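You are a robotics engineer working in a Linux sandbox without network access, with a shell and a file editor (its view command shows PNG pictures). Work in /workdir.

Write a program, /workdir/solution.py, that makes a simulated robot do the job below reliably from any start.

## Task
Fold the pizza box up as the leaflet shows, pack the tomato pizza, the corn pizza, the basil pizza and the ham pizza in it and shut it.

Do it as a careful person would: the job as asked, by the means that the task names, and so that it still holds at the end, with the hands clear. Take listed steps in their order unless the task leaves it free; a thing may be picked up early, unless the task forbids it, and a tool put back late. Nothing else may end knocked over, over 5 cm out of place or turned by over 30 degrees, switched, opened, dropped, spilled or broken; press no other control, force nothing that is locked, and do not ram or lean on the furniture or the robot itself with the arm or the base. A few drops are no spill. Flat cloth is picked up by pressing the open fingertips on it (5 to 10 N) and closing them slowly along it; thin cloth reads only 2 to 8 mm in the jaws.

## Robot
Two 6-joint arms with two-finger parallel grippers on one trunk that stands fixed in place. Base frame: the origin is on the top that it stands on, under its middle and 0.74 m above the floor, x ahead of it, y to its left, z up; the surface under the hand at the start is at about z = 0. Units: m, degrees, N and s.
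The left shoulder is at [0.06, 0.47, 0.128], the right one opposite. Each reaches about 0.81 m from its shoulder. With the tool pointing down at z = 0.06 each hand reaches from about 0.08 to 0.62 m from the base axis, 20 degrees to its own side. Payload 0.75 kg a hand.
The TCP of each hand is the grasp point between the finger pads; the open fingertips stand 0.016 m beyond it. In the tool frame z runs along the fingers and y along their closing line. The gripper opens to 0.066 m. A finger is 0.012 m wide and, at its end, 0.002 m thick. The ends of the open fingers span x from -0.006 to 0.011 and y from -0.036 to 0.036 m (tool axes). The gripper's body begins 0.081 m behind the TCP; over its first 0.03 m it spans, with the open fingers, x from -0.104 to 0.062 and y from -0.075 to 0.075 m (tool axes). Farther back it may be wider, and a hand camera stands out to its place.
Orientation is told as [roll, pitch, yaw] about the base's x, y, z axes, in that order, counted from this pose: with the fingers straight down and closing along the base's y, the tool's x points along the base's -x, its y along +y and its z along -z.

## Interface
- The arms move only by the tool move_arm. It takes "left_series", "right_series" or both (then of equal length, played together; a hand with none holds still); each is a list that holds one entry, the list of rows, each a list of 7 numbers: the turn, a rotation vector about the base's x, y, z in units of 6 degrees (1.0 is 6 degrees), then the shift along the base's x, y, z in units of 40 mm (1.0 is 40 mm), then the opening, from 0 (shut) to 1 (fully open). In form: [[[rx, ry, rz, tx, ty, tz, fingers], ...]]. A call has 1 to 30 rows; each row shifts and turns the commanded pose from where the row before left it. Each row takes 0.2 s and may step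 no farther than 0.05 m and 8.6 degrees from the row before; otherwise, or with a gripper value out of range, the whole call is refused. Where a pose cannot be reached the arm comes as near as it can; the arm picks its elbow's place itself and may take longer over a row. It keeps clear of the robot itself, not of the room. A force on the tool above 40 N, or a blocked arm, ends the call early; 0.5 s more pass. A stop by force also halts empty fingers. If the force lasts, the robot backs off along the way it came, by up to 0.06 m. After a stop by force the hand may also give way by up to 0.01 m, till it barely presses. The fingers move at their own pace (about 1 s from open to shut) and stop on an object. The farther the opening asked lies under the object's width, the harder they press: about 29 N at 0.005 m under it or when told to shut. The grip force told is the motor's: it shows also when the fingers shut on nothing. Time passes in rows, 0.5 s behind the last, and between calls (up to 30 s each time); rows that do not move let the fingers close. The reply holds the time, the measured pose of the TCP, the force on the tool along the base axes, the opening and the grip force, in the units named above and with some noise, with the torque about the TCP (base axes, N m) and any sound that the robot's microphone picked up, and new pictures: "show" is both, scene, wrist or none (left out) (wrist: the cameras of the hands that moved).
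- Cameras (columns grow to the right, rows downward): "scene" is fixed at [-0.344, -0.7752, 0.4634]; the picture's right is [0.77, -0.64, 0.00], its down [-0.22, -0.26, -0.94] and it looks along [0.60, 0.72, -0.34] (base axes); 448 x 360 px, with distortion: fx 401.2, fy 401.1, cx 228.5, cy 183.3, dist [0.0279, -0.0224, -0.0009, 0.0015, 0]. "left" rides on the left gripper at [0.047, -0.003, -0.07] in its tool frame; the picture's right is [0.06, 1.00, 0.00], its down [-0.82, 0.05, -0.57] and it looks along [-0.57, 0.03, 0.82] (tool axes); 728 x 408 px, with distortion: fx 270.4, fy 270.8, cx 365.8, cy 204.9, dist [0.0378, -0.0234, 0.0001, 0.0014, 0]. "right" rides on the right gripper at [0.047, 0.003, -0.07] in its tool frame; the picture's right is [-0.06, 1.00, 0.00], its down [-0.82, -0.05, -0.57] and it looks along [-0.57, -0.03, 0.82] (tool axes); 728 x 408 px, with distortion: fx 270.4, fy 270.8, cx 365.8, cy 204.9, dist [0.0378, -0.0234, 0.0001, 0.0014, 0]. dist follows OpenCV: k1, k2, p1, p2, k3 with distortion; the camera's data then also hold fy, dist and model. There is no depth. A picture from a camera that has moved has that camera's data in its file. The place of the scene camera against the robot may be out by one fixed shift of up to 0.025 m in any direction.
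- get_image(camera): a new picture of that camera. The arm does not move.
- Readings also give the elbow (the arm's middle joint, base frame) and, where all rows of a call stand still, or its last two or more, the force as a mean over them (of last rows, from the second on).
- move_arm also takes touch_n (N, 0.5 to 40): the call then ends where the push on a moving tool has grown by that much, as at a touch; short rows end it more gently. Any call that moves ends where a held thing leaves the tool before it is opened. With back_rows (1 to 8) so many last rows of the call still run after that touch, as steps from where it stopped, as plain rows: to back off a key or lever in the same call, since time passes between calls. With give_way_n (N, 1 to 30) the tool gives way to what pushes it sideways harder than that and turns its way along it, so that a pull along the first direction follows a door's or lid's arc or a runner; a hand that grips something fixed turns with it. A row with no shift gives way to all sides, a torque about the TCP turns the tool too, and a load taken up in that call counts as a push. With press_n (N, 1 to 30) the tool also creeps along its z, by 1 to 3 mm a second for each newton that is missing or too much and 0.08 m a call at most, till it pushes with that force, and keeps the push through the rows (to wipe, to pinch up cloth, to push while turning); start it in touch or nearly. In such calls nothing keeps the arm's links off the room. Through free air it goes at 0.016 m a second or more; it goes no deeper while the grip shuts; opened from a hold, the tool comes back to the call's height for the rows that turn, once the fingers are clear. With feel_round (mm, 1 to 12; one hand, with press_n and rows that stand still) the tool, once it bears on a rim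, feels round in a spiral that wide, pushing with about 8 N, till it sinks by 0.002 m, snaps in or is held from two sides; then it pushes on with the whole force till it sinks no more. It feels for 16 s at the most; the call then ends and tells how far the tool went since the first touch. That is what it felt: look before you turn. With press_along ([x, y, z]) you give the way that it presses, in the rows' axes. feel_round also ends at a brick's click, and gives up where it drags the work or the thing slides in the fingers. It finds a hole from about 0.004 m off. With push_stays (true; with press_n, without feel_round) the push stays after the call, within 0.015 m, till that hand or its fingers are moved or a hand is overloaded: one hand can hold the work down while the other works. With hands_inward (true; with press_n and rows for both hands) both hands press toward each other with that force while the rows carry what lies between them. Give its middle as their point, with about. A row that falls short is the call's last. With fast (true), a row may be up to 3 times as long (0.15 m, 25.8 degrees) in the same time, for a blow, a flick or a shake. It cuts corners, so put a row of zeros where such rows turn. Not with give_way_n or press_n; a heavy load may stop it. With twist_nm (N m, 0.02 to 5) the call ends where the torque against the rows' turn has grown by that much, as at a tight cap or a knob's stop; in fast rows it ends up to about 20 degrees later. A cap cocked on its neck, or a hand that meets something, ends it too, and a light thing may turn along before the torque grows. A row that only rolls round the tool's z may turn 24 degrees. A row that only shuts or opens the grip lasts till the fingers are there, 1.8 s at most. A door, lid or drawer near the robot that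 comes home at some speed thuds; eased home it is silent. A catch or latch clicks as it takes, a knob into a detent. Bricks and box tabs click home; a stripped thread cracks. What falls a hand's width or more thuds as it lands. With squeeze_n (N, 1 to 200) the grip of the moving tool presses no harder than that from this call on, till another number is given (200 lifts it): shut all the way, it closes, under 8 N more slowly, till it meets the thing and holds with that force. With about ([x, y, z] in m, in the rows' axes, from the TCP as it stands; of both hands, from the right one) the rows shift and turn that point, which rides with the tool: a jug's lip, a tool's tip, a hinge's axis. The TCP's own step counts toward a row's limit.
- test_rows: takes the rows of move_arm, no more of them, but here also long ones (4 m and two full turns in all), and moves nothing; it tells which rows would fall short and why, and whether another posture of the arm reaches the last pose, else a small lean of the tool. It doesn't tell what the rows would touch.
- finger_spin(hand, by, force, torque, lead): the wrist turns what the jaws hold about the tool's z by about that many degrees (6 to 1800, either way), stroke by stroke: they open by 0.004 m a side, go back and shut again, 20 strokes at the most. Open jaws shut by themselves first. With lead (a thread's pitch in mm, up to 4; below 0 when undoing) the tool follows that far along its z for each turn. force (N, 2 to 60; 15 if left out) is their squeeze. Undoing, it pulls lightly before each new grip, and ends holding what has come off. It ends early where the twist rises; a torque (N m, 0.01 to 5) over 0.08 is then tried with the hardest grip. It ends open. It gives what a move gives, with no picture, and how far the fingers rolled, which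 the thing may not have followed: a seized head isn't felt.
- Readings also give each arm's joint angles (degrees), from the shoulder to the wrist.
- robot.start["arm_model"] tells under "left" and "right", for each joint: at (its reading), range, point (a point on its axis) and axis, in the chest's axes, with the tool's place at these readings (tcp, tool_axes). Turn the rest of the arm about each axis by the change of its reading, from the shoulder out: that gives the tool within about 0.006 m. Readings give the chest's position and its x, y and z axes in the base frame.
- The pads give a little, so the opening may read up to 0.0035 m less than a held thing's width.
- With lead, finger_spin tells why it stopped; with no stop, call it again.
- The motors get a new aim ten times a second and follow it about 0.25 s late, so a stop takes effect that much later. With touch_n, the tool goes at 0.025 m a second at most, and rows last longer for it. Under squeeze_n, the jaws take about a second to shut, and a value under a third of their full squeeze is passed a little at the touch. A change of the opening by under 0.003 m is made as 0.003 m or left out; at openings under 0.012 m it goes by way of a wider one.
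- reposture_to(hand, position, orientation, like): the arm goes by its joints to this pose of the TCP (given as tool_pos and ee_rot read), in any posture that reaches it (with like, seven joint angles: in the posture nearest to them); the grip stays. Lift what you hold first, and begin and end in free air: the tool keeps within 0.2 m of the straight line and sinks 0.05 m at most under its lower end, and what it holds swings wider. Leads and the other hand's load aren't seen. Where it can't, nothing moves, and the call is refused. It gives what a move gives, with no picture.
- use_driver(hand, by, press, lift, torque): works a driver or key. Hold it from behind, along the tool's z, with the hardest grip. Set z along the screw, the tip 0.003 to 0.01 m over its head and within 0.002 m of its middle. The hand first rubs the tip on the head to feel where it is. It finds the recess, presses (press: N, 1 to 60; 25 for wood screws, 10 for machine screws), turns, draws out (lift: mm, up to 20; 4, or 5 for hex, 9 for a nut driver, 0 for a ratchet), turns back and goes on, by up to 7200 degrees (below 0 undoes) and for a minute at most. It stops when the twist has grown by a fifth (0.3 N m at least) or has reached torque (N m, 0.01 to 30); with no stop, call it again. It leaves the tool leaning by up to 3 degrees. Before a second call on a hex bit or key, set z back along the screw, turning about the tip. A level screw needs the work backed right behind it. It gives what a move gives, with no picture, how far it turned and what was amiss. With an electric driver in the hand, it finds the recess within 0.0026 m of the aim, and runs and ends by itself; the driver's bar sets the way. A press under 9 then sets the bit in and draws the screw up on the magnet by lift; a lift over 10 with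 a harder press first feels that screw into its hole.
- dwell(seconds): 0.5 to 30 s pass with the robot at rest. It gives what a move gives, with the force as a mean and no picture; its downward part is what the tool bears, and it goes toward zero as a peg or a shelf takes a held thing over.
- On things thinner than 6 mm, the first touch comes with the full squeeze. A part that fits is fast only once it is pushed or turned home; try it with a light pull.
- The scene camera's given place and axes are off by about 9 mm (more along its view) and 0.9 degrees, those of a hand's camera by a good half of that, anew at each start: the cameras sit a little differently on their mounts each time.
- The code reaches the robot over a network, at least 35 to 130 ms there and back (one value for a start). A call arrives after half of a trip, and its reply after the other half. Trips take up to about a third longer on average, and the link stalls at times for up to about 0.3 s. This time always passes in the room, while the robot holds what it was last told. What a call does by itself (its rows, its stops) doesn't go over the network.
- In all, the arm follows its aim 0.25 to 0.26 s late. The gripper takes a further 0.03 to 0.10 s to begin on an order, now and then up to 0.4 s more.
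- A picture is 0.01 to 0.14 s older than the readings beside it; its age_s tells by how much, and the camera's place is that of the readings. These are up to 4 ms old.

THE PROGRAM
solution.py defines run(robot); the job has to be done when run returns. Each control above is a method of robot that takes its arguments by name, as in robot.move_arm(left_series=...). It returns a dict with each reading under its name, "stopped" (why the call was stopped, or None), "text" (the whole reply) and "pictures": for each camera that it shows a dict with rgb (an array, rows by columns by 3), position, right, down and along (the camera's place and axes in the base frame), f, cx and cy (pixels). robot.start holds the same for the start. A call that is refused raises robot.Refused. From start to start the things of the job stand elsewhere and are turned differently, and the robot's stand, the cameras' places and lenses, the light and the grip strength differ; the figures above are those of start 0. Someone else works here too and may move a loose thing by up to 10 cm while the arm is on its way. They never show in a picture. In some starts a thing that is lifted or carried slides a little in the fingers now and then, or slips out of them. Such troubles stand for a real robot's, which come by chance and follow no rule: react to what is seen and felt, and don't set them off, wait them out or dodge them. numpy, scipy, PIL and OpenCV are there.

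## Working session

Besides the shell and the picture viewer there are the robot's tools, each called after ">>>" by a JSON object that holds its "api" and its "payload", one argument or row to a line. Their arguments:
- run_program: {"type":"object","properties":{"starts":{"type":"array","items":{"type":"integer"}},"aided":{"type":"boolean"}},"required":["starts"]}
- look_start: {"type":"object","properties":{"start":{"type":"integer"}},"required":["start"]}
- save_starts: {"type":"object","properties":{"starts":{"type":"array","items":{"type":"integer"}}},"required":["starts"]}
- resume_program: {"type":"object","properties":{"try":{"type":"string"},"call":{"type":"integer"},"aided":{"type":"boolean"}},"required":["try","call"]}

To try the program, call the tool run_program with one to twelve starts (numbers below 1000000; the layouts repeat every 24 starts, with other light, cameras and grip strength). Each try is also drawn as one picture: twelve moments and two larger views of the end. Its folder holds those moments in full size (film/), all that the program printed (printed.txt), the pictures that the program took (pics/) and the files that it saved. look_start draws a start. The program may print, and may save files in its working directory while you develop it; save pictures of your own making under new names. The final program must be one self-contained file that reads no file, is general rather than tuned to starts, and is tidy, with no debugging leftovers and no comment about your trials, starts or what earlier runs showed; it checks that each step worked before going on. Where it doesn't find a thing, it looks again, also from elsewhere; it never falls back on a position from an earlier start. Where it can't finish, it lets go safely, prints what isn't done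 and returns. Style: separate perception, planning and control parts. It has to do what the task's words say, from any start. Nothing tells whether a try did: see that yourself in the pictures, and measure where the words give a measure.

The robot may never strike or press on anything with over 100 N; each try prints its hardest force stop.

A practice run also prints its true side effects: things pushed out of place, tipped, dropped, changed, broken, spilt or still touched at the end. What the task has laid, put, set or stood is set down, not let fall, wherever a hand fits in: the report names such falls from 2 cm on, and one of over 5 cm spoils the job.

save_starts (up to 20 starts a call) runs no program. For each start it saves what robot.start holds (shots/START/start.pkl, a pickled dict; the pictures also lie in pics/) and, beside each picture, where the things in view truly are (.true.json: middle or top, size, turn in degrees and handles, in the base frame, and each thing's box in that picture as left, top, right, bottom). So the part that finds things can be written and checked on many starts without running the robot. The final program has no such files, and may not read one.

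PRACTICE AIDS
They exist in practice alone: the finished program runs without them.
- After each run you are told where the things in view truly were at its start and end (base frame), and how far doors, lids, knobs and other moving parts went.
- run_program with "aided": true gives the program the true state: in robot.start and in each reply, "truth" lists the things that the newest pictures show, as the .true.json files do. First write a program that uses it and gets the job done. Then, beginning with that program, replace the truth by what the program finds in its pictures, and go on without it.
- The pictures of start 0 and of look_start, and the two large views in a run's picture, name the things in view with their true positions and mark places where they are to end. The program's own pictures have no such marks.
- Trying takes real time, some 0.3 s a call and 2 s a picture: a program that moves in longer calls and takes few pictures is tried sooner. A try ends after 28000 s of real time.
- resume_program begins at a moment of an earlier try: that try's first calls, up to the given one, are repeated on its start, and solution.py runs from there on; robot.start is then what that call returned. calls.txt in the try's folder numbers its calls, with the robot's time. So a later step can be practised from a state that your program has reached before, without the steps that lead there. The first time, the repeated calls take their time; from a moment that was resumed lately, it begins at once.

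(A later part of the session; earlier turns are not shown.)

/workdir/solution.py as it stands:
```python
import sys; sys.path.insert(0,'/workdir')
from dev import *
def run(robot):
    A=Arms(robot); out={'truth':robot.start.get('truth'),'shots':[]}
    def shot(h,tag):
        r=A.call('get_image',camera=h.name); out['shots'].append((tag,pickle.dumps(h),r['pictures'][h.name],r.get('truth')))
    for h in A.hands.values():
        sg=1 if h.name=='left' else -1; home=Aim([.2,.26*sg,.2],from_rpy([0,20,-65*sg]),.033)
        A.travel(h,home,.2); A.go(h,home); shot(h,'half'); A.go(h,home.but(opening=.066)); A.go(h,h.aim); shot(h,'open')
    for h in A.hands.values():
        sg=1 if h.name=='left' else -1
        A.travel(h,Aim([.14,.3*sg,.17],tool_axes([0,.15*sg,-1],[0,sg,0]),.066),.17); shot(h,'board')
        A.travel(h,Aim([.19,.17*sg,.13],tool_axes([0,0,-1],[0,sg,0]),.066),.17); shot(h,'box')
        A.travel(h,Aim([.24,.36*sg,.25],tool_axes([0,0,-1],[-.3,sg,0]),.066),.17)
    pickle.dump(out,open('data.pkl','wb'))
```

```bash
cd /workdir; for r in 036 040 044 048 052 055 056 057 058 059 060; do for d in runs/${r}_*; do echo "=== $d"; grep -v '^import\|^from' $d/solution.py | cut -c1-420; done; done
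```

```text
=== runs/036_start0
def run(robot):
    x=X.load(robot,'027','nea'); A=x.arms; F,L=x.F,x.L
    see=lambda s=0: (A.go(L,x.aim((s*50,90,110),(0,0,-1),(0,1,0),66)),x.sync(L))
    for s,n in ((1,'far wall'),(-1,'near wall')):
        stroke(x,L,n,(n,(s*136.5,0)),(0,1,0),20,top=42,beta=152,hold=10); see(s)
    x.save('walls')
    hold(x,L,(0,60),(0,.6))
    seeF=lambda: (A.go(F,x.aim((10,-110,110),(0,.1,-1),(0,-1,0),66)),x.sync(F))
    seeF()
    ear(x,F,1,'front',150,wall=88)
    ear(x,F,-1,'front',150,wall=88); seeF(); x.rep(L)
    unhold(x,L); A.go(F,F.home); x.save('ears')
    see=lambda: (A.go(L,x.aim((0,-110,140),(0,-.1,-1),(-1,0,0),66)),x.sync(L))
    for k in range(5):
        stroke(x,L,'wall top',('inner wall',(0,-198)),(-1,0,0),0,top=45,beta=135); see()
        if x.w.angle('wall top')+x.w.angle('inner wall')>65: break
    else: return
    x.save('curl')
    stroke(x,L,'front wall',('wall top',(0,-150)),(-1,0,0),0,top=45,d=4.5,clear=8,over=0,high=50,pull=3); see()
    if x.w.angle('front wall')<12: return
    hold(x,L,(0,50),(0,.6)); x.save('front')
    rollover(x,F); x.sync('scene')
=== runs/040_start0
def run(robot):
    x=X.load(robot,'039','front'); A=x.arms; F,L=x.F,x.L
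    rollover(x,F); x.save('rolled'); x.sync('scene')
=== runs/044_start0
def run(robot):
    x=X.load(robot,'038','ears'); A=x.arms; F,L=x.F,x.L
    x.angles=lambda T=None: {k[:7]:t['now'] for k,t in x.rb.fresh.items() if 'now' in t and k in('front wall','wall top','inner wall')}
    see=lambda: (A.go(L,x.aim((0,-110,140),(0,-.1,-1),(-1,0,0),66)),x.sync(L))
    A.go(L,x.aim((0,0,160),(0,0,-1),(0,1,0),66)); renew(x,L); see()
    first(x,L,'wall top',56.5,(-1,0,0),d=5,switch=2,rolls=(4,7,10,14,20,28)); see()
=== runs/048_start0
def run(robot):
    x=X.load(robot,'039','front'); A=x.arms; F,L=x.F,x.L
    at=lambda z,f=0: x.aim((0,-90,z),(0,.35,-1),(0,-1,0),66,(0,0,-f))
    A.go(F,at(110),at(60)); A.settle(F); A.go(F,at(42,3),step=.004); x.rep(F); x.sync(F); A.go(F,at(60),at(110)); F.bias*=0; x.sync(F)
    A.go(F,at(130).shifted(x.V(0,-.1,0)))
    ONLY[:]=['front wall','wall top','inner wall','near wall','far wall']
    rollover(x,F,verbose=False); x.save('pinch')
    unhold(x,L); renew(x,L); seat(x,L); x.rep(F)
    if x.w.angle('wall top')<70: return
    a=x.aim((50,-80,14),(0,0,-1),(-1,0,0),40); A.go(F,F.aim.but(opening=.014),a); x.sync(F,'open'); A.go(F,a.shifted(UP*.1)); x.sync(F,'free'); x.save('rolled')
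=== runs/052_start0
def run(robot):
    x=X.load(robot,'050','press'); A=x.arms; F,L=x.F,x.L; h=L
    ONLY[:]=['front wall','wall top','inner wall']
    at=lambda z,f=0: x.aim((-60,-85.5,z),(.15,-.2,-1),(0,1,0),3,(0,0,-f))
    ft=lambda y,f=0,w=16: x.aim((47,y-w/2,9),(0,0,-1),(-1,0,0),w,(0,-f,0))
    A.go(F,F.aim.but(opening=.016),squeeze_n=200); A.go(F,ft(-79)); x.rep(F,'open'); x.sync(h,'open')
    A.go(F,*[ft(-82,2)]*3); x.rep(F,'push'); x.sync(h,'push')
    for f in (18,24,28):
        A.go(h,*[at(53,f)]*2); x.rep(h,f); x.rep(F); x.sync(h,'press')
    for y in (-82,-80,-78,-74):
        A.go(F,*[ft(y)]*3); x.rep(F,y); x.sync(h,'back')
    x.rb.dwell(seconds=8); x.sync(h,'wait'); x.rep(L)
    A.go(h,at(56,0),at(80)); x.sync(h,'off'); x.rb.dwell(seconds=5); x.sync(h,'off')
=== runs/055_start0
def run(robot):
    x=X.load(robot,'054','backears'); A=x.arms; F,L=x.F,x.L; h=L
    ONLY[:]=['back wall','wing','lid']
    for n,e,cam,goal in (('near wing',(-123.7,230),(0,1,0),88),('far wing',(123.7,230),(0,1,0),88),('lid flap',(0,356.5),(-1,0,0),75)):
        for k in range(5):
            a=x.w.angle(n)
            if a>goal: break
            stroke(x,L,n,(n,e),cam,press=15 if a<6 else 11,top=46 if a<33 else 42,beta=162 if goal>80 else 145); x.sync(L,n)
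        x.save(n[:3])
=== runs/056_start0
def vee(x,h,name,cam,d=9):
    A=x.arms; _,mid,out,_=Box.PANELS[name]; u=x.V(*out,0); o=x.P(*mid,0)-u*d*MM
    def at(roll,press,up=0):
        r=np.radians(roll); c=u*np.cos(r)+UP*np.sin(r); ax=tool_axes(u*np.sin(r)-UP*np.cos(r),x.V(*cam))
        return Aim(o+c*.033+UP*(max(.003,-.066*np.sin(r))+up*MM),ax,.066,-press*UP)
    A.go(h,at(-3,0,80),at(-3,0,25)); A.settle(h); x.sync(h,'hover')
    for k in range(2):
      for r in (-9,-6,-3,0,3):
        A.go(h,at(r,0,6),at(r,0,2),at(r,8),step=.004); p,R=h.pose(); s=R[:,1]*np.sign(R[:,1]@u)*h.opening/2
        log('  roll',r,'in',round((p-s)[2]*1000,1),'out',round((p+s)[2]*1000,1),'F',h.force[2],'M',A.reply[h.name+'_moment'])
      A.go(h,at(-3,0,25)); A.settle(h)
      if k==0: x.w.loosen(.002,.5); x.look(h,reach=12); log(np.degrees(h.model.correction[:6]))
    A.go(h,at(-3,0,90))
def run(robot):
    x=X.load(robot,'055','nea'); A=x.arms; F,L=x.F,x.L; h=L
    ONLY[:]=['back wall','wing','lid']; log(np.degrees(h.model.correction[:6]))
    vee(x,L,'far wing',(0,1,0)); vee(x,L,'lid flap',(-1,0,0))
=== runs/057_start0
def vee(x,h,name,cam,d=9):
    A=x.arms; _,mid,out,_=Box.PANELS[name]; u=x.V(*out,0); o=x.P(*mid,0)-u*d*MM
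    def at(roll,press,up=0):
        r=np.radians(roll); c=u*np.cos(r)+UP*np.sin(r); ax=tool_axes(u*np.sin(r)-UP*np.cos(r),x.V(*cam))
        return Aim(o+c*.033+UP*(max(.003,-.066*np.sin(r))+up*MM),ax,.066,-press*UP)
    A.go(h,at(-3,0,80),at(-3,0,25)); x.rep(h,'hover'); A.settle(h); x.rep(h,'settled'); log(np.degrees(h.bias)*10)
    for k in range(2):
      for r in (-8,-3,3):
        A.go(h,at(r,0,6),at(r,0,2),at(r,8),step=.004); p,R=h.pose(); s=R[:,1]*np.sign(R[:,1]@u)*h.opening/2
        log('  roll',r,'in',round((p-s)[2]*1000,1),'out',round((p+s)[2]*1000,1),'F',h.force[2],'M',A.reply[h.name+'_moment'])
      A.go(h,at(-3,0,25)); x.rep(h,'up'); A.settle(h); x.rep(h,'settled'); log(np.degrees(h.bias)*10)
      if k==0: x.w.loosen(.002,.5); x.look(h,reach=12); log(np.degrees(h.model.correction[:6]))
    A.go(h,at(-3,0,90))
def run(robot):
    x=X.load(robot,'055','nea'); A=x.arms; F,L=x.F,x.L; h=L
    ONLY[:]=['back wall','wing','lid']; log(np.degrees(h.model.correction[:6]))
    vee(x,L,'far wing',(0,1,0)); vee(x,L,'lid flap',(-1,0,0))
=== runs/058_start0
def run(robot):
    x=X.load(robot,'055','nea'); A=x.arms; F,L=x.F,x.L; h=L
    ONLY[:]=['back wall','wing','lid']
    for n,e,cam,goal in (('far wing',(123.7,230),(0,1,0),88),('lid flap',(0,356.5),(-1,0,0),75)):
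        for k in range(4):
            a=x.w.angle(n)
            if a>goal: break
            stroke(x,L,n,(n,e),cam,press=14 if a<6 else 10,top=46 if a<33 else 42,beta=162 if goal>80 else 145); x.sync(L,n)
        x.save(n[:3])
=== runs/059_start0
def run(robot):
    x=X.load(robot,'055','nea'); A=x.arms; F,L=x.F,x.L; h=L
    u=x.V(1,0,0); o=x.P(50,230,3)
    def at(roll,press=0,up=0,w=30):
        r=np.radians(roll); c=u*np.cos(r)+UP*np.sin(r); ax=tool_axes(u*np.sin(r)-UP*np.cos(r),x.V(0,1,0))
        return Aim(o+c*w/2*MM+UP*up*MM,ax,w*MM,-press*UP,-w/2*MM*np.sign(ax[:,1]@c))
    def rep(t):
        p,R=h.pose(); s=R[:,1]*np.sign(R[:,1]@u)*h.opening/2
        log(t,'in',x.inbox(p-s),'F',h.force,'rot',np.degrees(rotvec(R@h.aim.axes.T)),A.reply['time'])
    P=dict(press_n=14,press_along=[0,0,-1])
    A.go(h,at(3,0,80),at(3,0,12)); A.settle(h); rep('hover')
    for name,opt,ff in (('plain',{},14),('press',P,14),('stays',{**P,'push_stays':True},14),('stays0',{**P,'push_stays':True},0)):
        A.go(h,at(3,0,2),at(3,ff),step=.004,**opt); rep(name)
        x.arms.note(x.rb.dwell(seconds=1)); rep(' dwell')
        for r in (14,25,36,46): A.go(h,at(r,ff),degrees=3,**opt); rep(f' {r}')
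        A.go(h,at(46,ff)); rep(' still')
        A.go(h,at(46,0),at(46,0,20),at(3,0,20),at(3,0,12)); rep(' up'); A.settle(h); log(np.degrees(h.bias)*10)
=== runs/060_start0
def run(robot):
    x=X.load(robot,'054','backears'); A=x.arms; F,L=x.F,x.L; h=L
    ONLY[:]=['back wall','wing','lid']; unhold(x,F); A.go(F,F.home)
    for n,cam,along,goal in (('lid flap',(1,0,0),30,75),('far wing',(0,1,0),0,88),('near wing',(0,1,0),0,88)):
        for k in range(3):
            a=x.w.angle(n)
            if a>goal: break
            stroke2(x,L,n,42,cam,along,160 if goal>80 else 145); x.sync(L,n)
        x.save(n[:3])
```

```bash
cd /workdir; for r in 023 025 027 037 038 039 049 050 051 053 054 061 062 063 064 065 066 067 068 069 070 071 072 073 074 075 076 077 078 079; do for d in runs/${r}_*; do echo "=== $d"; grep -v '^import\|^from\|^def run\|ONLY' $d/solution.py | cut -c1-260 | head -14; done; done 2>/dev/null | head -230
```

```text
=== runs/023_start0
    x=X.load(robot,'020','slid'); A=x.arms; F,L=x.F,x.L
    see=lambda s=0: (A.go(L,x.aim((s*50,90,110),(0,0,-1),(0,1,0),66)),x.sync(L))
    see()
    for s,n in ((1,'far wall'),(-1,'near wall')):
        for k in range(3):
            stroke(x,L,n,50,(0,1,0),20,top=45,verbose=s>0,hold=6); see(s)
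            if x.w.angle(n)>72: break
        else: return
        x.save(n[:3])
        if s>0: carry(x,L,[.2,.115*x.m,np.pi/2*x.m]); see()
=== runs/025_start0
    x=X.load(robot,'023','far'); A=x.arms; F,L=x.F,x.L; h=L
    see=lambda s=0: (A.go(L,x.aim((s*50,90,110),(0,0,-1),(0,1,0),66)),x.sync(L))
    carry(x,L,[.21,.115*x.m,np.pi/2*x.m]); see(); x.save('std')
    name='near wall'; cam=(0,1,0); d=11; R=50
    _,mid,out,_=Box.PANELS[name]; u=x.V(*out,0); o=x.P(*mid,3)+x.V(*cam)*20*MM
    def at(roll,w,under=0,press=18):
        r=np.radians(roll); c=u*np.cos(r)+UP*np.sin(r); ax=tool_axes(u*np.sin(r)-UP*np.cos(r),x.V(*cam))
        return Aim(o-u*d*MM+c*w/2*MM,ax,max(0,w-under)*MM,-press*UP,-w/2*MM*np.sign(ax[:,1]@c))
    def rep(t):
        p,Rr=h.pose(); s=Rr[:,1]*np.sign(Rr[:,1]@u)*h.opening/2; f=lambda q: np.array([(q-o)@u,(q-o)@x.V(*cam),q[2]])*1000
        pic=A.picture(h.name); px=x.w.view(h,pic).project((p+s)[None])[0]; c=np.round(px).astype(int); im=pic['rgb'][c[1]-30:c[1]+30,c[0]-54:c[0]+54,::-1][::-1,::-1]
        im=cv2.resize(im,None,fx=6,fy=6,interpolation=cv2.INTER_CUBIC); cv2.putText(im,str(t),(5,30),0,1,(0,255,255),2); cv2.imwrite(f's{x.k:02d}.png',im); x.k+=1
        log('  ',t,'in',f(p-s),'out',f(p+s),'w',round(h.opening*1000,1),h.grip,'Fz',h.force[2],[t['now'] for k,t in x.rb.fresh.items() if k=='left side'],x.boxerr())
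    r0=-3; a=at(r0,66,press=0); w=d+R
=== runs/027_start0
def ear(x,h,s,end,top,r=38,depth=20,lean=(0,0),cam=(0,-1,0),hold=8):
    A=x.arms; side='far' if s>0 else 'near'; n=f'{side} {end} ear'; e=-1 if end=='front' else 1
    ax=tool_axes(x.V(-lean[0],-lean[1],-1),x.V(*cam)); off=13
    def at(a,up=0):
        p=on_panel(x,n,(s*134.5,e*(88+r),1.5-off),{n:a}); return Aim(p+ax[:,2]*(depth-up)*MM,ax,0)
    a0=x.w.angle(n)-12
    A.go(h,at(a0,70),at(a0,30)); A.go(h,at(a0),step=.01); x.rep(h,'start')
    A.go(h,*[at(a) for a in np.arange(a0,top,8)],at(top),step=.008); x.rep(h,'end'); x.rb.dwell(seconds=hold); x.sync(h,'ear')
    A.go(h,*[at(a) for a in np.arange(top,.67*(top-12)-15,-12)],step=.012); A.go(h,h.aim.shifted(-ax[:,2]*.07))
    x=X.load(robot,'025','std'); A=x.arms; F,L=x.F,x.L
    see=lambda s=0: (A.go(L,x.aim((s*50,90,110),(0,0,-1),(0,1,0),66)),x.sync(L))
    s,n=-1,'near wall'
    for k in range(5):
        stroke(x,L,n,50,(0,1,0),20,top=47); see(s)
=== runs/037_start0
    x=X.load(robot,'036','walls'); A=x.arms; F,L=x.F,x.L
    see=lambda s=0: (A.go(L,x.aim((s*50,90,110),(0,0,-1),(0,1,0),66)),x.sync(L))
    for s,n in ((1,'far wall'),(-1,'near wall')):
        stroke(x,L,n,(n,(s*136.5,0)),(0,1,0),20,top=40,beta=166,hold=10,d=42,verbose=True); see(s)
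    x.save('walls')
    if min(x.w.angle('far wall'),x.w.angle('near wall'))<87: return
    hold(x,L,(0,60),(0,.6))
    seeF=lambda: (A.go(F,x.aim((10,-110,110),(0,.1,-1),(0,-1,0),66)),x.sync(F))
    seeF()
    ear(x,F,1,'front',150,wall=91,r=41,depth=18); seeF()
    ear(x,F,-1,'front',150,wall=91,r=41,depth=18); seeF(); x.rep(L)
    unhold(x,L); A.go(F,F.home); x.save('ears')
=== runs/038_start0
    x=X.load(robot,'036','walls'); A=x.arms; F,L=x.F,x.L
    see=lambda s=0: (A.go(L,x.aim((s*50,90,110),(0,0,-1),(0,1,0),66)),x.sync(L))
    for s,n in ((1,'far wall'),(-1,'near wall')):
        stroke(x,L,n,(n,(s*136.5,0)),(0,1,0),20,top=40,beta=162,hold=10,d=42); see(s)
    x.save('walls')
    if min(x.w.angle('far wall'),x.w.angle('near wall'))<86: return
    hold(x,L,(0,60),(0,.6))
    seeF=lambda: (A.go(F,x.aim((10,-110,110),(0,.1,-1),(0,-1,0),66)),x.sync(F))
    seeF()
    ear(x,F,1,'front',150,wall=91,r=41,depth=18); seeF()
    ear(x,F,-1,'front',150,wall=91,r=41,depth=18); seeF(); x.rep(L)
    unhold(x,L); A.go(F,F.home); x.save('ears')
=== runs/039_start0
    x=X.load(robot,'038','ears'); A=x.arms; F,L=x.F,x.L
    see=lambda: (A.go(L,x.aim((0,-110,140),(0,-.1,-1),(-1,0,0),66)),x.sync(L))
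    A.go(L,x.aim((0,0,160),(0,0,-1),(0,1,0),66)); renew(x,L); see()
    for k in range(5):
        stroke(x,L,'wall top',('inner wall',(0,-198)),(-1,0,0),0,top=45,beta=135); see()
        if x.w.angle('wall top')+x.w.angle('inner wall')>65: break
    else: return
    x.save('curl')
    stroke(x,L,'front wall',('wall top',(0,-150)),(-1,0,0),0,top=45,d=4.5,clear=8,over=0,high=50,pull=3); see()
    if x.w.angle('front wall')<12: return
    log(x.w.state[24:27])
    A.go(L,x.aim((0,0,160),(0,0,-1),(0,1,0),66)); carry(x,L,[.21,.085,np.pi/2]); see()
    hold(x,L,(0,50),(0,.6)); x.save('front')
    rollover(x,F); x.sync('scene')
=== runs/049_start0
    x=X.load(robot,'048','pinch'); A=x.arms; F,L=x.F,x.L
    unhold(x,L); renew(x,L); h=L
    at=lambda z,f=0: x.aim((-58,-85.5,z),(.15,-.2,-1),(0,1,0),3,(0,0,-f))
    A.go(h,at(100).shifted(x.V(0,.06,0)),at(80),at(64)); A.settle(h); A.go(h,at(57),step=.004); A.go(h,at(55,14)); x.rep(h,'press'); x.sync(h,'press')
    for sq in (6,4,2.5,1.5):
        A.go(F,F.aim,F.aim,squeeze_n=sq); x.rep(F,sq); x.sync(h,str(sq))
        if x.w.angle('wall top')>72: break
    else:
        A.go(F,F.aim.but(opening=.013),F.aim.but(opening=.013)); x.rep(F,'open'); x.sync(h,'open')
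        for sq in (3,5,8,12):
            A.go(F,F.aim.but(opening=0),F.aim.but(opening=0),squeeze_n=sq); x.rep(F,sq); x.sync(h,str(sq))
            if x.w.angle('wall top')>72: break
    x.rep(L)
=== runs/050_start0
    x=X.load(robot,'048','pinch'); A=x.arms; F,L=x.F,x.L
    unhold(x,L); renew(x,L); h=L
    at=lambda z,f=0: x.aim((-58,-85.5,z),(.15,-.2,-1),(0,1,0),3,(0,0,-f))
    A.go(h,at(100).shifted(x.V(0,.06,0)),at(80),at(64)); A.settle(h); A.go(h,at(57),step=.004); A.go(h,at(55,12)); x.rep(h,'press'); x.sync(h,'press'); x.save('press')
    ft=lambda y,f=0,w=16: x.aim((44,y-w/2,9),(0,0,-1),(-1,0,0),w,(0,-f,0))
    A.go(F,F.aim.but(opening=.016),squeeze_n=200); A.go(F,ft(-79)); x.rep(F,'open'); x.sync(h,'open')
    for f in (2,4,6,8,10,12):
        A.go(F,ft(-82,f),ft(-82,f),ft(-82,f)); x.rep(F,f); x.sync(h,str(f))
        if x.w.angle('wall top')>72: break
    for f in (20,28):
        A.go(h,at(52,f)); x.rep(h,f); x.sync(h,'press')
=== runs/051_start0
    x=X.load(robot,'050','press'); A=x.arms; F,L=x.F,x.L; h=L
    at=lambda z,f=0: x.aim((-58,-85.5,z),(.15,-.2,-1),(0,1,0),3,(0,0,-f))
    A.go(h,at(54,20)); x.rep(h,'press'); x.sync(h,'press')
    a=F.aim
    for k in range(3):
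        A.go(F,a.but(opening=.013),a.but(opening=.013),squeeze_n=3); x.rep(F,'open'); x.sync(h,'open'); x.rep(L)
        if x.w.angle('wall top')>80: break
        A.go(F,a.but(opening=0),a.but(opening=0),squeeze_n=3); x.rep(F,'shut'); x.sync(h,'shut'); x.rep(L)
    A.go(F,a.but(opening=.02),a.but(opening=.02)); x.sync(h,'open')
    for f in (24,30):
        A.go(h,at(52,f)); x.rep(h,f); x.sync(h,'press')
    A.go(h,at(56,0),at(80)); x.sync(h,'off'); x.rb.dwell(seconds=5); x.sync(h,'off')
=== runs/053_start0
    x=X.load(robot,'050','press'); A=x.arms; F,L=x.F,x.L; h=L
    at=lambda z,f=0: x.aim((-60,-85.5,z),(.15,-.2,-1),(0,1,0),3,(0,0,-f))
    ft=lambda y,f=0,w=16,z=9: x.aim((47,y-w/2,z),(0,0,-1),(-1,0,0),w,(0,-f,0))
    A.go(F,F.aim.but(opening=.016),squeeze_n=200); A.go(F,ft(-79)); A.go(F,*[ft(-82,2)]*3); A.go(h,*[at(52,22)]*3); x.rb.dwell(seconds=2)
    A.go(F,ft(-78,0,24),ft(-73,0,30)); x.rb.dwell(seconds=6); x.sync(h,'seated'); A.go(h,at(56,0),at(80),at(110).shifted(x.V(0,.1,0))); A.go(F,ft(-73,0,30,120))
    renew(x,F); renew(x,L); A.go(F,F.home); x.sync(L); carry(x,L,[.2,.02,np.pi/2],-1); x.sync(L); x.save('rolled')
    hold(x,F,(0,-30),(0,-.5),(0,-1,0))
    for s in (1,-1): ear(x,L,s,'back',152,wall=91,r=38,depth=18); x.sync(L)
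    x.save('backears')
    for n,s in (('near wing',-1),('far wing',1)):
        e=(n,(s*123.7,230))
        for k in range(3): stroke(x,L,n,e,(0,1,0)); x.sync(L,n)
        stroke(x,L,n,e,(0,1,0),d=36,top=40,beta=164); x.sync(L,n)
    x.save('wings')
=== runs/054_start0
    x=X.load(robot,'053','rolled'); A=x.arms; F,L=x.F,x.L; h=L
    A.go(L,x.aim((0,200,130),(0,0,-1),(0,1,0),66))
    hold(x,F,(0,-30),(0,-.5),(0,-1,0))
    for s in (1,-1): ear(x,L,s,'back',152,wall=91,r=38,depth=18); x.sync(L)
    x.save('backears')
    for n,s in (('near wing',-1),('far wing',1)):
        e=(n,(s*123.7,230))
        for k in range(3): stroke(x,L,n,e,(0,1,0)); x.sync(L,n)
        stroke(x,L,n,e,(0,1,0),d=36,top=40,beta=164); x.sync(L,n)
    x.save('wings')
    for k in range(3): stroke(x,L,'lid flap',('lid flap',(0,356.5)),(-1,0,0)); x.sync(L,'flap')
    x.save('flap')
=== runs/061_start0
    x=X.load(robot,'060','lid'); A=x.arms; F,L=x.F,x.L; h=L
    A.go(F,x.aim((0,-130,120),(0,1,-.9),(0,0,-1),66))
    u=x.V(1,0,0); o=x.P(70,230,3)
    def at(roll,up=0,w=44):
        r=np.radians(roll); c=u*np.cos(r)+UP*np.sin(r); ax=tool_axes(u*np.sin(r)-UP*np.cos(r),x.V(0,1,0))
        return Aim(o+c*w/2*MM+UP*up*MM,ax,w*MM)
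    A.go(h,at(0,80),at(0,5)); x.snap(F); x.snap('scene'); A.go(h,at(30,5)); x.snap(F); A.go(h,at(46,3)); x.snap(F); x.snap('scene'); A.go(h,at(46,60)); x.snap(F); x.rep(h); log(np.degrees(h.q))
=== runs/062_start0
    x=X.load(robot,'060','lid'); A=x.arms; F,L=x.F,x.L; h=L; D=[]
    def rec(tag):
        p,R=h.commanded; qc,ok=h.model.solve(p,R,h.q); r=A.reply
        D.append(dict(tag=tag,qc=qc,q=h.q.copy(),aq=h.aim_q.copy(),F=np.array(r[h.name+'_wrist_force']),M=np.array(r[h.name+'_moment']),lean=h.lean.copy(),push=h.aim.push.copy(),lever=h.aim.lever,tip=h.pose(),aim=h.aim,w=h.opening)); pickle.dump((h.model,D),op
    for name,u,cam,o in (('far',(1,0,0),(0,1,0),(50,230,3)),('near',(-1,0,0),(0,1,0),(-50,230,3))):
        u=x.V(*u); o=x.P(*o)
        def at(roll,press=0,up=0,w=40):
            r=np.radians(roll); c=u*np.cos(r)+UP*np.sin(r); ax=tool_axes(u*np.sin(r)-UP*np.cos(r),x.V(*cam))
            return Aim(o+c*w/2*MM+UP*up*MM,ax,w*MM,-press*UP,-w/2*MM*np.sign(ax[:,1]@c))
        A.go(h,at(3,0,90)); renew(x,h)
        for roll in (3,25,44):
            for up in (40,30,20,10,20,30,20,10): A.go(h,at(roll,0,up)); rec((name,roll,'air',up))
            A.go(h,at(roll,0,2),step=.004); rec((name,roll,'air',2))
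            for f in (2,5,8,11,14,17,14,11,8,5,2,0):
=== runs/063_start0
    for n,cam,along,goal in (('far wing',(0,1,0),0,88),('near wing',(0,1,0),0,88)):
        for k in range(3):
            a=x.w.angle(n)
            if a>goal: break
            stroke3(x,L,n,42,cam,along,160); x.sync(L,n)
        x.save(n[:3])
=== runs/064_start0
    x.rep(L); A.go(F,x.aim((0,-130,150),(0,1,-.5),(0,0,-1),66)); x.snap(F); x.snap(L); x.snap('scene')
    A.go(L,L.aim.shifted(UP*.08)); x.snap(F); x.snap(L); x.snap('scene')
=== runs/065_start0
    a=L.aim; x.rep(L); x.snap(L,'hang')
    A.go(L,a.but(opening=0),squeeze_n=200); A.go(L,L.aim); x.rep(L); x.snap(L,'shut')
    A.go(L,a); A.go(L,a); x.rep(L); x.snap(L,'open')
    x.rb.dwell(seconds=20); x.snap(L,'waited')
    A.go(L,a.shifted(-UP*.068),step=.01); x.sync(L,'down'); x.rep(L)
    hold(x,F,(0,-30),(0,-.5),(0,-1,0)); 
    for k in range(1,8):
        A.go(L,a.shifted(UP*(-.068+.012*k)),step=.01); x.rep(L); x.snap(L,'up')
=== runs/066_start0
    def trial(tag,d,seq):
        u=x.V(-1,0,0); o=x.P(-82,230,3)
        def at(roll,w,under=0,press=18,pull=0):
            r=np.radians(roll); c=u*np.cos(r)+UP*np.sin(r); ax=tool_axes(u*np.sin(r)-UP*np.cos(r),x.V(0,1,0))
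            return Aim(o-u*d*MM+c*w/2*MM,ax,max(0,w-under)*MM,-press*UP-pull*u,-w/2*MM*np.sign(ax[:,1]@c))
        r0=seq[0][0]; a=at(r0,66,press=0); A.go(h,a.shifted(UP*.03),a.shifted(UP*.008)); A.settle(h); A.go(h,at(r0,66,press=3),step=.004,squeeze_n=11); zs=[]
        for s in seq:
            if s=='dwell': x.rb.dwell(seconds=8); continue
            A.go(h,at(*s),degrees=3); p,R=h.pose(); e=R[:,1]*np.sign(R[:,1]@u)*h.opening/2; zs.append((round((p-e-o)@u*1000),round((p-e)[2]*1000,1),round(h.opening*1000),round(h.grip),round(h.force[2]))); last=s
        a=at(last[0],66,press=0); A.go(h,at(last[0],min(66,last[1]+3),press=3),a,a.shifted(UP*.025)); log(tag,zs); x.snap(h,tag)
        if x.rb.fresh['pizza box']['centre'][2]>.003 or x.rb.fresh['pizza box']['tilt']>1: log('STUCK'); A.go(h,h.aim.but(opening=0),squeeze_n=200); A.go(h,h.aim); A.go(h,a.shifted(UP*.025))
        x.sync(h)
    trial('slide',90,[(0,66),(0,50,5),(0,45,5)])
    trial('slide+roll',90,[(0,66),(0,50,5),(46,50,5),'dwell'])
=== runs/067_start0
    def trial(tag,d,seq):
        u=x.V(-1,0,0); o=x.P(-82,230,3)
        def at(roll,w,under=0,press=18,pull=0):
            r=np.radians(roll); c=u*np.cos(r)+UP*np.sin(r); ax=tool_axes(u*np.sin(r)-UP*np.cos(r),x.V(0,1,0))
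            return Aim(o-u*d*MM+c*w/2*MM,ax,max(0,w-under)*MM,-press*UP-pull*u,-w/2*MM*np.sign(ax[:,1]@c))
        r0=seq[0][0]; a=at(r0,66,press=0); A.go(h,a.shifted(UP*.03),a.shifted(UP*.008)); A.settle(h); A.go(h,at(r0,66,press=3),step=.004,squeeze_n=11); zs=[]
        for s in seq:
            if s=='dwell': x.rb.dwell(seconds=8); continue
            A.go(h,at(*s),degrees=3); p,R=h.pose(); e=R[:,1]*np.sign(R[:,1]@u)*h.opening/2; zs.append((round((p-e-o)@u*1000),float(round((p-e)[2]*1000,1)),round(h.opening*1000),round(h.grip),round(h.force[2]))); last=s
        a=at(last[0],66,press=0); A.go(h,at(last[0],min(66,last[1]+3),press=3),a,a.shifted(UP*.025)); log(tag,zs); x.snap(h,tag)
        if x.rb.fresh['pizza box']['centre'][2]>.003 or x.rb.fresh['pizza box']['tilt']>1: log('STUCK'); A.go(h,h.aim.but(opening=0),squeeze_n=200); A.go(h,h.aim); A.go(h,a.shifted(UP*.025))
        x.sync(h)
    trial('46 nodwell',30,[(8,50),(46,50)])
    trial('3 dwell',30,[(3,50),'dwell'])
=== runs/068_start0
    for n,cam,along,goal in (('far wing',(0,1,0),0,88),('near wing',(0,1,0),0,88)):
        for k in range(3):
            a=x.w.angle(n)
            if a>goal: break
            stroke3(x,L,n,42,cam,along,160); x.sync(L,n)
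        x.save(n[:3])
=== runs/069_start0
    def ang():
```

```bash
cd /workdir; for r in 074 075 076 077 078; do for d in runs/${r}_*; do echo "=== $d"; grep -v '^import\|^from\|^def run\|ONLY' $d/solution.py | cut -c1-300 | head -12; done; done 2>/dev/null; cat tmp/lay.py | head -30; python3 tmp/lay.py | cut -c1-200; grep -h "sync\|snap" runs/076_start0/log.txt | cut -c1-260
```

```text
=== runs/074_start0
    for n in ('near wing','far wing'):
        for k in range(3):
            if x.w.angle(n)>86: break
            stroke3(x,L,n,41.7,(0,1,0),P=27,S=16,pull=7,dmax=15,rate=1.5,cal=False,SB=10); x.sync(L,'rest')
    x.save('wings')
=== runs/075_start0
def steps(x):
    hold(x,F,(0,-30),(0,-.5),(0,-1,0)); liftlid(x,L); x.sync('scene'); x.sync(F)
    x=X.load(robot,'074','wings'); steps(x); x.save('lifted')
=== runs/076_start0
def steps(x):
    hold(x,F,(0,-30),(0,-.5),(0,-1,0)); liftlid(x,L,top=55,turned=33); x.sync('scene')
    if hasattr(x,'qs'): x.w.expect('back wall',29,1)
    else: x.save('lifted')
    pushlid(x,L,t2=35); x.sync('scene')
    x=X.load(robot,'074','wings'); steps(x); x.save('raised')
=== runs/077_start0
def steps(x):
    unhold(x,F); shoehorn(x,F); x.sync(F); shutlid(x,L); x.sync('scene')
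    x=X.load(robot,'076','raised'); steps(x); x.save('shut')
=== runs/078_start0
def steps(x):
    unhold(x,F); shoehorn(x,F,press=9); x.sync(F); shutlid(x,L); x.sync('scene')
    x=X.load(robot,'076','raised'); steps(x); x.save('shut')
import json,glob,numpy as np
for s in range(24):
    T={}
    for f in glob.glob(f'shots/{s}/**/*.true.json',recursive=True):
        d=json.load(open(f)); d=d if isinstance(d,list) else d.get('things',d)
        for t in d: T[t['name']]=t
    b=T.get('pizza box'); w=T.get('wooden serving board'); l=T.get('leaflet')
    m=1 if b is None or abs(b['yaw'])<90 else -1
    o=f"{s:2d} {'A' if m>0 else 'B'}"
    if b: o+=f" box {b['centre'][0]:.3f} {b['centre'][1]*m:.3f} {(b['yaw'] if m>0 else -((b['yaw'])%360-180)):5.0f}"
    if w:
        a=np.radians(w['yaw']); R=np.array([[np.cos(a),-np.sin(a)],[np.sin(a),np.cos(a)]]); c=np.array([[1,1],[1,-1],[-1,1],[-1,-1]])*np.array(w['size'][:2])/2@R.T+w['centre'][:2]
        c[:,1]*=m; k=np.argsort(-c[:,1])[:2]; o+=f" board {w['centre'][0]:.3f} {w['centre'][1]*m:.3f} top corners {c[k].round(3).tolist()}"
    if l: o+=f" leaf {l['centre'][0]:.3f} {l['centre'][1]*m:.3f} yaw {l['yaw']:.0f} {l['size']}"
    print(o)
 0 A box 0.188 0.071    29 board 0.165 -0.247 top corners [[0.262, -0.154], [0.062, -0.161]] leaf 0.462 0.102 yaw -88 [0.42, 0.193, 0.265]
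 1 B box 0.183 0.065    11 board 0.048 -0.250 top corners [[-0.045, -0.153], [0.154, -0.167]]
 2 B box 0.205 0.076    -6 board 0.067 -0.224 top corners [[0.019, -0.098], [0.197, -0.189]]
 3 A box 0.203 0.104    10 board 0.194 -0.215 top corners [[0.291, -0.122], [0.091, -0.129]] leaf 0.474 0.061 yaw -84 [0.42, 0.193, 0.265]
 4 A box 0.194 0.102    -3 board 0.171 -0.239 top corners [[0.259, -0.137], [0.061, -0.162]]
 5 A box 0.181 0.065    -3 leaf 0.444 0.071 yaw -86 [0.42, 0.193, 0.265]
 6 B box 0.182 0.094    29 board 0.086 -0.242 top corners [[0.056, -0.111], [0.22, -0.226]]
 7 A box 0.174 0.129     6 board 0.195 -0.245 top corners [[0.276, -0.138], [0.08, -0.176]] leaf 0.466 0.115 yaw -80 [0.42, 0.193, 0.265]
 8 B box 0.188 0.023    -4
 9 A box 0.211 0.094     5 board 0.176 -0.247 top corners [[0.083, -0.15], [0.282, -0.164]] leaf 0.453 0.115 yaw -86 [0.42, 0.193, 0.265]
10 B box 0.209 0.129    16 board 0.219 -0.240 top corners [[0.28, -0.12], [0.093, -0.192]]
11 B box 0.158 0.061    -0 board 0.164 -0.257 top corners [[0.072, -0.159], [0.271, -0.176]]
12 B box 0.195 0.087    20 board 0.147 -0.264 top corners [[0.234, -0.161], [0.035, -0.189]]
13 B box 0.181 0.107    -6 board 0.136 -0.246 top corners [[0.069, -0.13], [0.259, -0.191]]
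14 A box 0.166 0.123    -1 board 0.129 -0.243 top corners [[0.041, -0.141], [0.239, -0.166]] leaf 0.489 0.089 yaw -89 [0.42, 0.193, 0.265]
15 A box 0.210 0.125     0 board 0.206 -0.231 top corners [[0.287, -0.124], [0.091, -0.162]] leaf 0.472 0.074 yaw -88 [0.42, 0.193, 0.265]
16 A box 0.173 0.124   -19 board 0.132 -0.238 top corners [[0.205, -0.125], [0.012, -0.177]] leaf 0.445 0.125 yaw -102 [0.42, 0.193, 0.265]
17 A box 0.158 0.129    -9 board 0.214 -0.243 top corners [[0.269, -0.12], [0.086, -0.201]] leaf 0.436 0.240 yaw -92 [0.42, 0.193, 0.265]
18 A box 0.179 0.073     9 board 0.088 -0.259 top corners [[0.138, -0.134], [-0.041, -0.222]] leaf 0.485 0.183 yaw -87 [0.42, 0.193, 0.265]
19 B box 0.186 0.108    -3
20 B box 0.255 0.041    -8
21 B box 0.191 0.072    -9
22 B box 0.197 0.107     3 board 0.170 -0.235 top corners [[0.075, -0.14], [0.275, -0.15]]
23 B box 0.160 0.071    -1 board 0.124 -0.255 top corners [[0.082, -0.127], [0.256, -0.227]]
   sync 0 sync {'far wing': 90, 'lid flap': 88, 'near wing': 87} box [0.  0.  0.5] -0.3 tilt 0
   sync 1 lift {'lid flap': 80, 'lid': 10, 'near wing': 87, 'far wing': 90} box [0.  1.  0.5] -0.3 tilt 0
   sync 2 lift {'lid flap': 65, 'lid': 10, 'near wing': 87, 'far wing': 90} box [0.  0.  0.5] -0.0 tilt 0
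   sync 3 rest {'lid flap': 78, 'back wall': 17, 'lid': -1} box [0.  0.  0.5] 0.0 tilt 0
   sync 4 sync {'lid flap': 78, 'back wall': 17, 'lid': -1} box [0.  0.  0.5] -0.3 tilt 0
   sync 5 60 {'lid flap': 88, 'lid': 15, 'near wing': 87, 'far wing': 90} box [ 0.9 -4.   0.5] -0.3 tilt 0
   sync 6 90 {'lid flap': 88, 'lid': 18, 'near wing': 87, 'far wing': 90, 'back wall': 76} box [0.  0.  0.5] 0.0 tilt 0
   sync 7 on {'lid flap': 88, 'lid': 18, 'near wing': 87, 'far wing': 90, 'back wall': 90} box [0.  0.  0.5] 0.0 tilt 0
   sync 8 on {'lid flap': 88, 'lid': 29, 'near wing': 87, 'far wing': 90, 'back wall': 90} box [ 1.  -1.   0.5] 0.0 tilt 0
   sync 9 rest {'lid flap': 88, 'back wall': 41, 'lid': 10} box [ 1.  -0.   0.5] 0.0 tilt 0
   sync 10 sync {'lid flap': 88, 'back wall': 41, 'lid': 10} box [0.  0.  0.5] 0.0 tilt 0
```

```bash
cd /workdir; ls runs | head -30; ls runs/00[1-9]_start0/pics | head -40; grep -l -i leaflet runs/*/solution.py | head
```

```text
002_start1
004_start0
005_start0
005_start15
006_start14
006_start3
006_start4
006_start9
007_start21
007_start4
008_start19
009_start19
009_start8
010_start4
011_start4
012_start4
013_start4
014_start4
015_start4
016_start4
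017_start4
018_start0
019_start0
020_start0
021_start0
022_start0
023_start0
024_start0
025_start0
026_start0
runs/004_start0/pics:
000_left.json
000_left.png
000_right.json
000_right.png
000_scene.json
000_scene.png
002_left.json
002_left.png
004_left.json
004_left.png
007_left.json
007_left.png
009_left.json
009_left.png
011_left.json
011_left.png
013_left.json
013_left.png
016_left.json
016_left.png
018_left.json
018_left.png
020_left.json
020_left.png
022_left.json
022_left.png
023_left.json
023_left.png
023_scene.json
023_scene.png

runs/005_start0/pics:
000_left.json
000_left.png
000_right.json
000_right.png
000_scene.json
000_scene.png
002_left.json
```

```bash
cd /workdir; python3 - <<'E'
import glob,cv2,numpy as np
fs=sorted(glob.glob('runs/004_start0/pics/*left.png'))+sorted(glob.glob('runs/005_start*/pics/*left.png'))
fs=fs[:30]
ims=[]
for f in fs:
    a=cv2.resize(cv2.imread(f),(260,146)); cv2.putText(a,f[5:8]+' '+f[-12:-9],(2,14),0,.5,(0,0,255),1); ims.append(a)
while len(ims)%6: ims.append(ims[0]*0)
cv2.imwrite('tmp/a.png',np.vstack([np.hstack(ims[i:i+6]) for i in range(0,len(ims),6)]))
print(fs)
E
```

```text
['runs/004_start0/pics/000_left.png', 'runs/004_start0/pics/002_left.png', 'runs/004_start0/pics/004_left.png', 'runs/004_start0/pics/007_left.png', 'runs/004_start0/pics/009_left.png', 'runs/004_start0/pics/011_left.png', 'runs/004_start0/pics/013_left.png', 'runs/004_start0/pics/016_left.png', 'runs/004_start0/pics/018_left.png', 'runs/004_start0/pics/020_left.png', 'runs/004_start0/pics/022_left.png', 'runs/004_start0/pics/023_left.png', 'runs/005_start0/pics/000_left.png', 'runs/005_start0/pics/002_left.png', 'runs/005_start0/pics/004_left.png', 'runs/005_start0/pics/006_left.png', 'runs/005_start0/pics/009_left.png', 'runs/005_start0/pics/011_left.png',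 'runs/005_start0/pics/013_left.png', 'runs/005_start0/pics/015_left.png', 'runs/005_start0/pics/018_left.png', 'runs/005_start15/pics/000_left.png', 'runs/005_start15/pics/002_left.png', 'runs/005_start15/pics/004_left.png', 'runs/005_start15/pics/007_left.png', 'runs/005_start15/pics/009_left.png', 'runs/005_start15/pics/011_left.png', 'runs/005_start15/pics/013_left.png', 'runs/005_start15/pics/016_left.png', 'runs/005_start15/pics/018_left.png']
```

View /workdir/tmp/a.png

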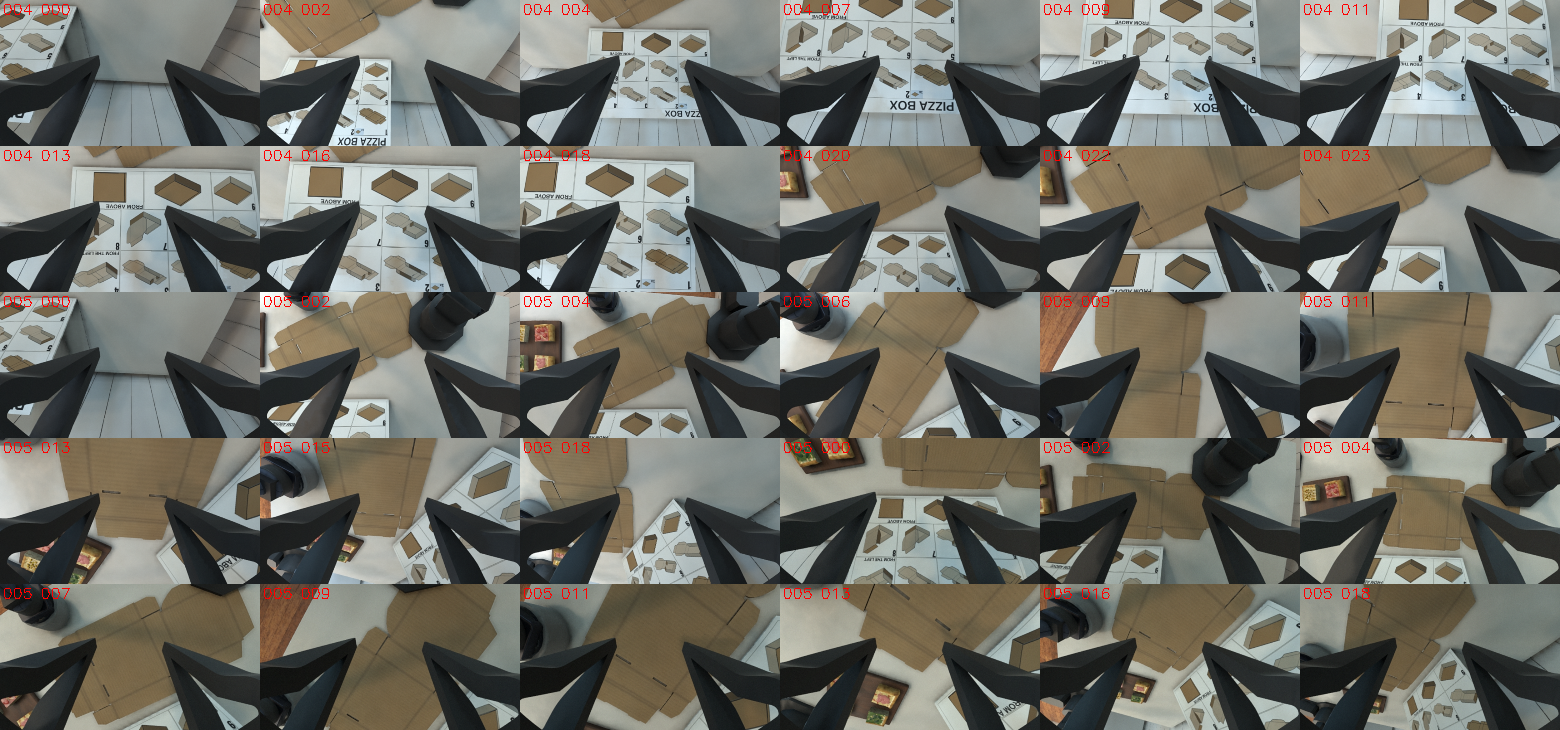

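```bash
cd /workdir; python3 - <<'E'
import glob,cv2,numpy as np
a=cv2.imread('runs/004_start0/pics/009_left.png')[:300,130:640][::-1,::-1]; b=cv2.imread('runs/004_start0/pics/018_left.png')[40:408,0:560][::-1,::-1]
a=cv2.resize(a,None,fx=2.4,fy=2.4,interpolation=cv2.INTER_CUBIC)
cv2.imwrite('tmp/a.png',a)
E
```

```text
(no output)
```

View /workdir/tmp/a.png

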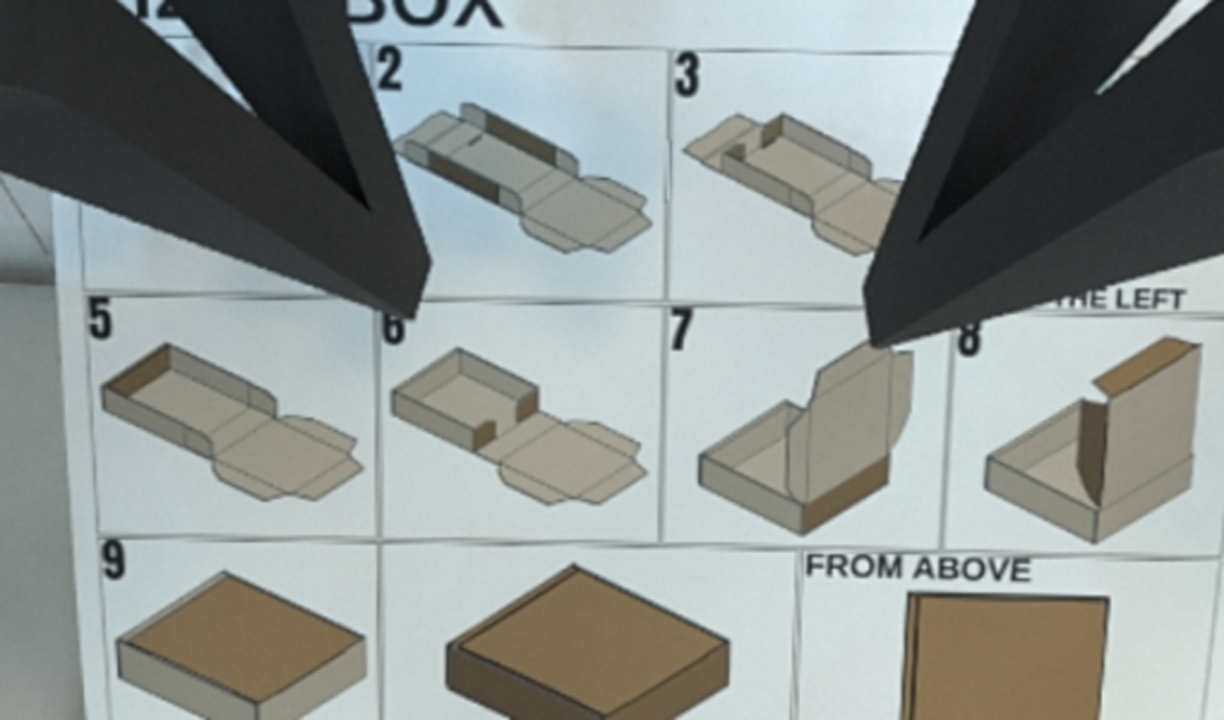

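```bash
cd /workdir; python3 - <<'E'
import glob,cv2,numpy as np
fs=[f for k in range(24) for f in sorted(glob.glob(f'shots/{k}/pics/*left.png')+glob.glob(f'shots/{k}/pics/*right.png'))]
ims=[]
for f in fs:
    a=cv2.resize(cv2.imread(f),(195,109),interpolation=cv2.INTER_AREA); cv2.putText(a,f.split('/')[1]+f[-9:-7],(2,14),0,.45,(0,0,255),1); ims.append(a)
g=sorted(glob.glob('runs/080*/pics/*left.png')); g=[f for f in g if '000_' not in f]; print(g)
for f in g:
    a=cv2.resize(cv2.imread(f),(195,109),interpolation=cv2.INTER_AREA); ims.append(a)
while len(ims)%8: ims.append(ims[0]*0)
cv2.imwrite('tmp/a.png',np.vstack([np.hstack(ims[i:i+8]) for i in range(0,len(ims),8)]))
E
```

```text
['runs/080_start25/pics/006_left.png', 'runs/080_start26/pics/006_left.png', 'runs/080_start30/pics/006_left.png', 'runs/080_start32/pics/006_left.png', 'runs/080_start34/pics/006_left.png', 'runs/080_start40/pics/006_left.png', 'runs/080_start44/pics/006_left.png']
```

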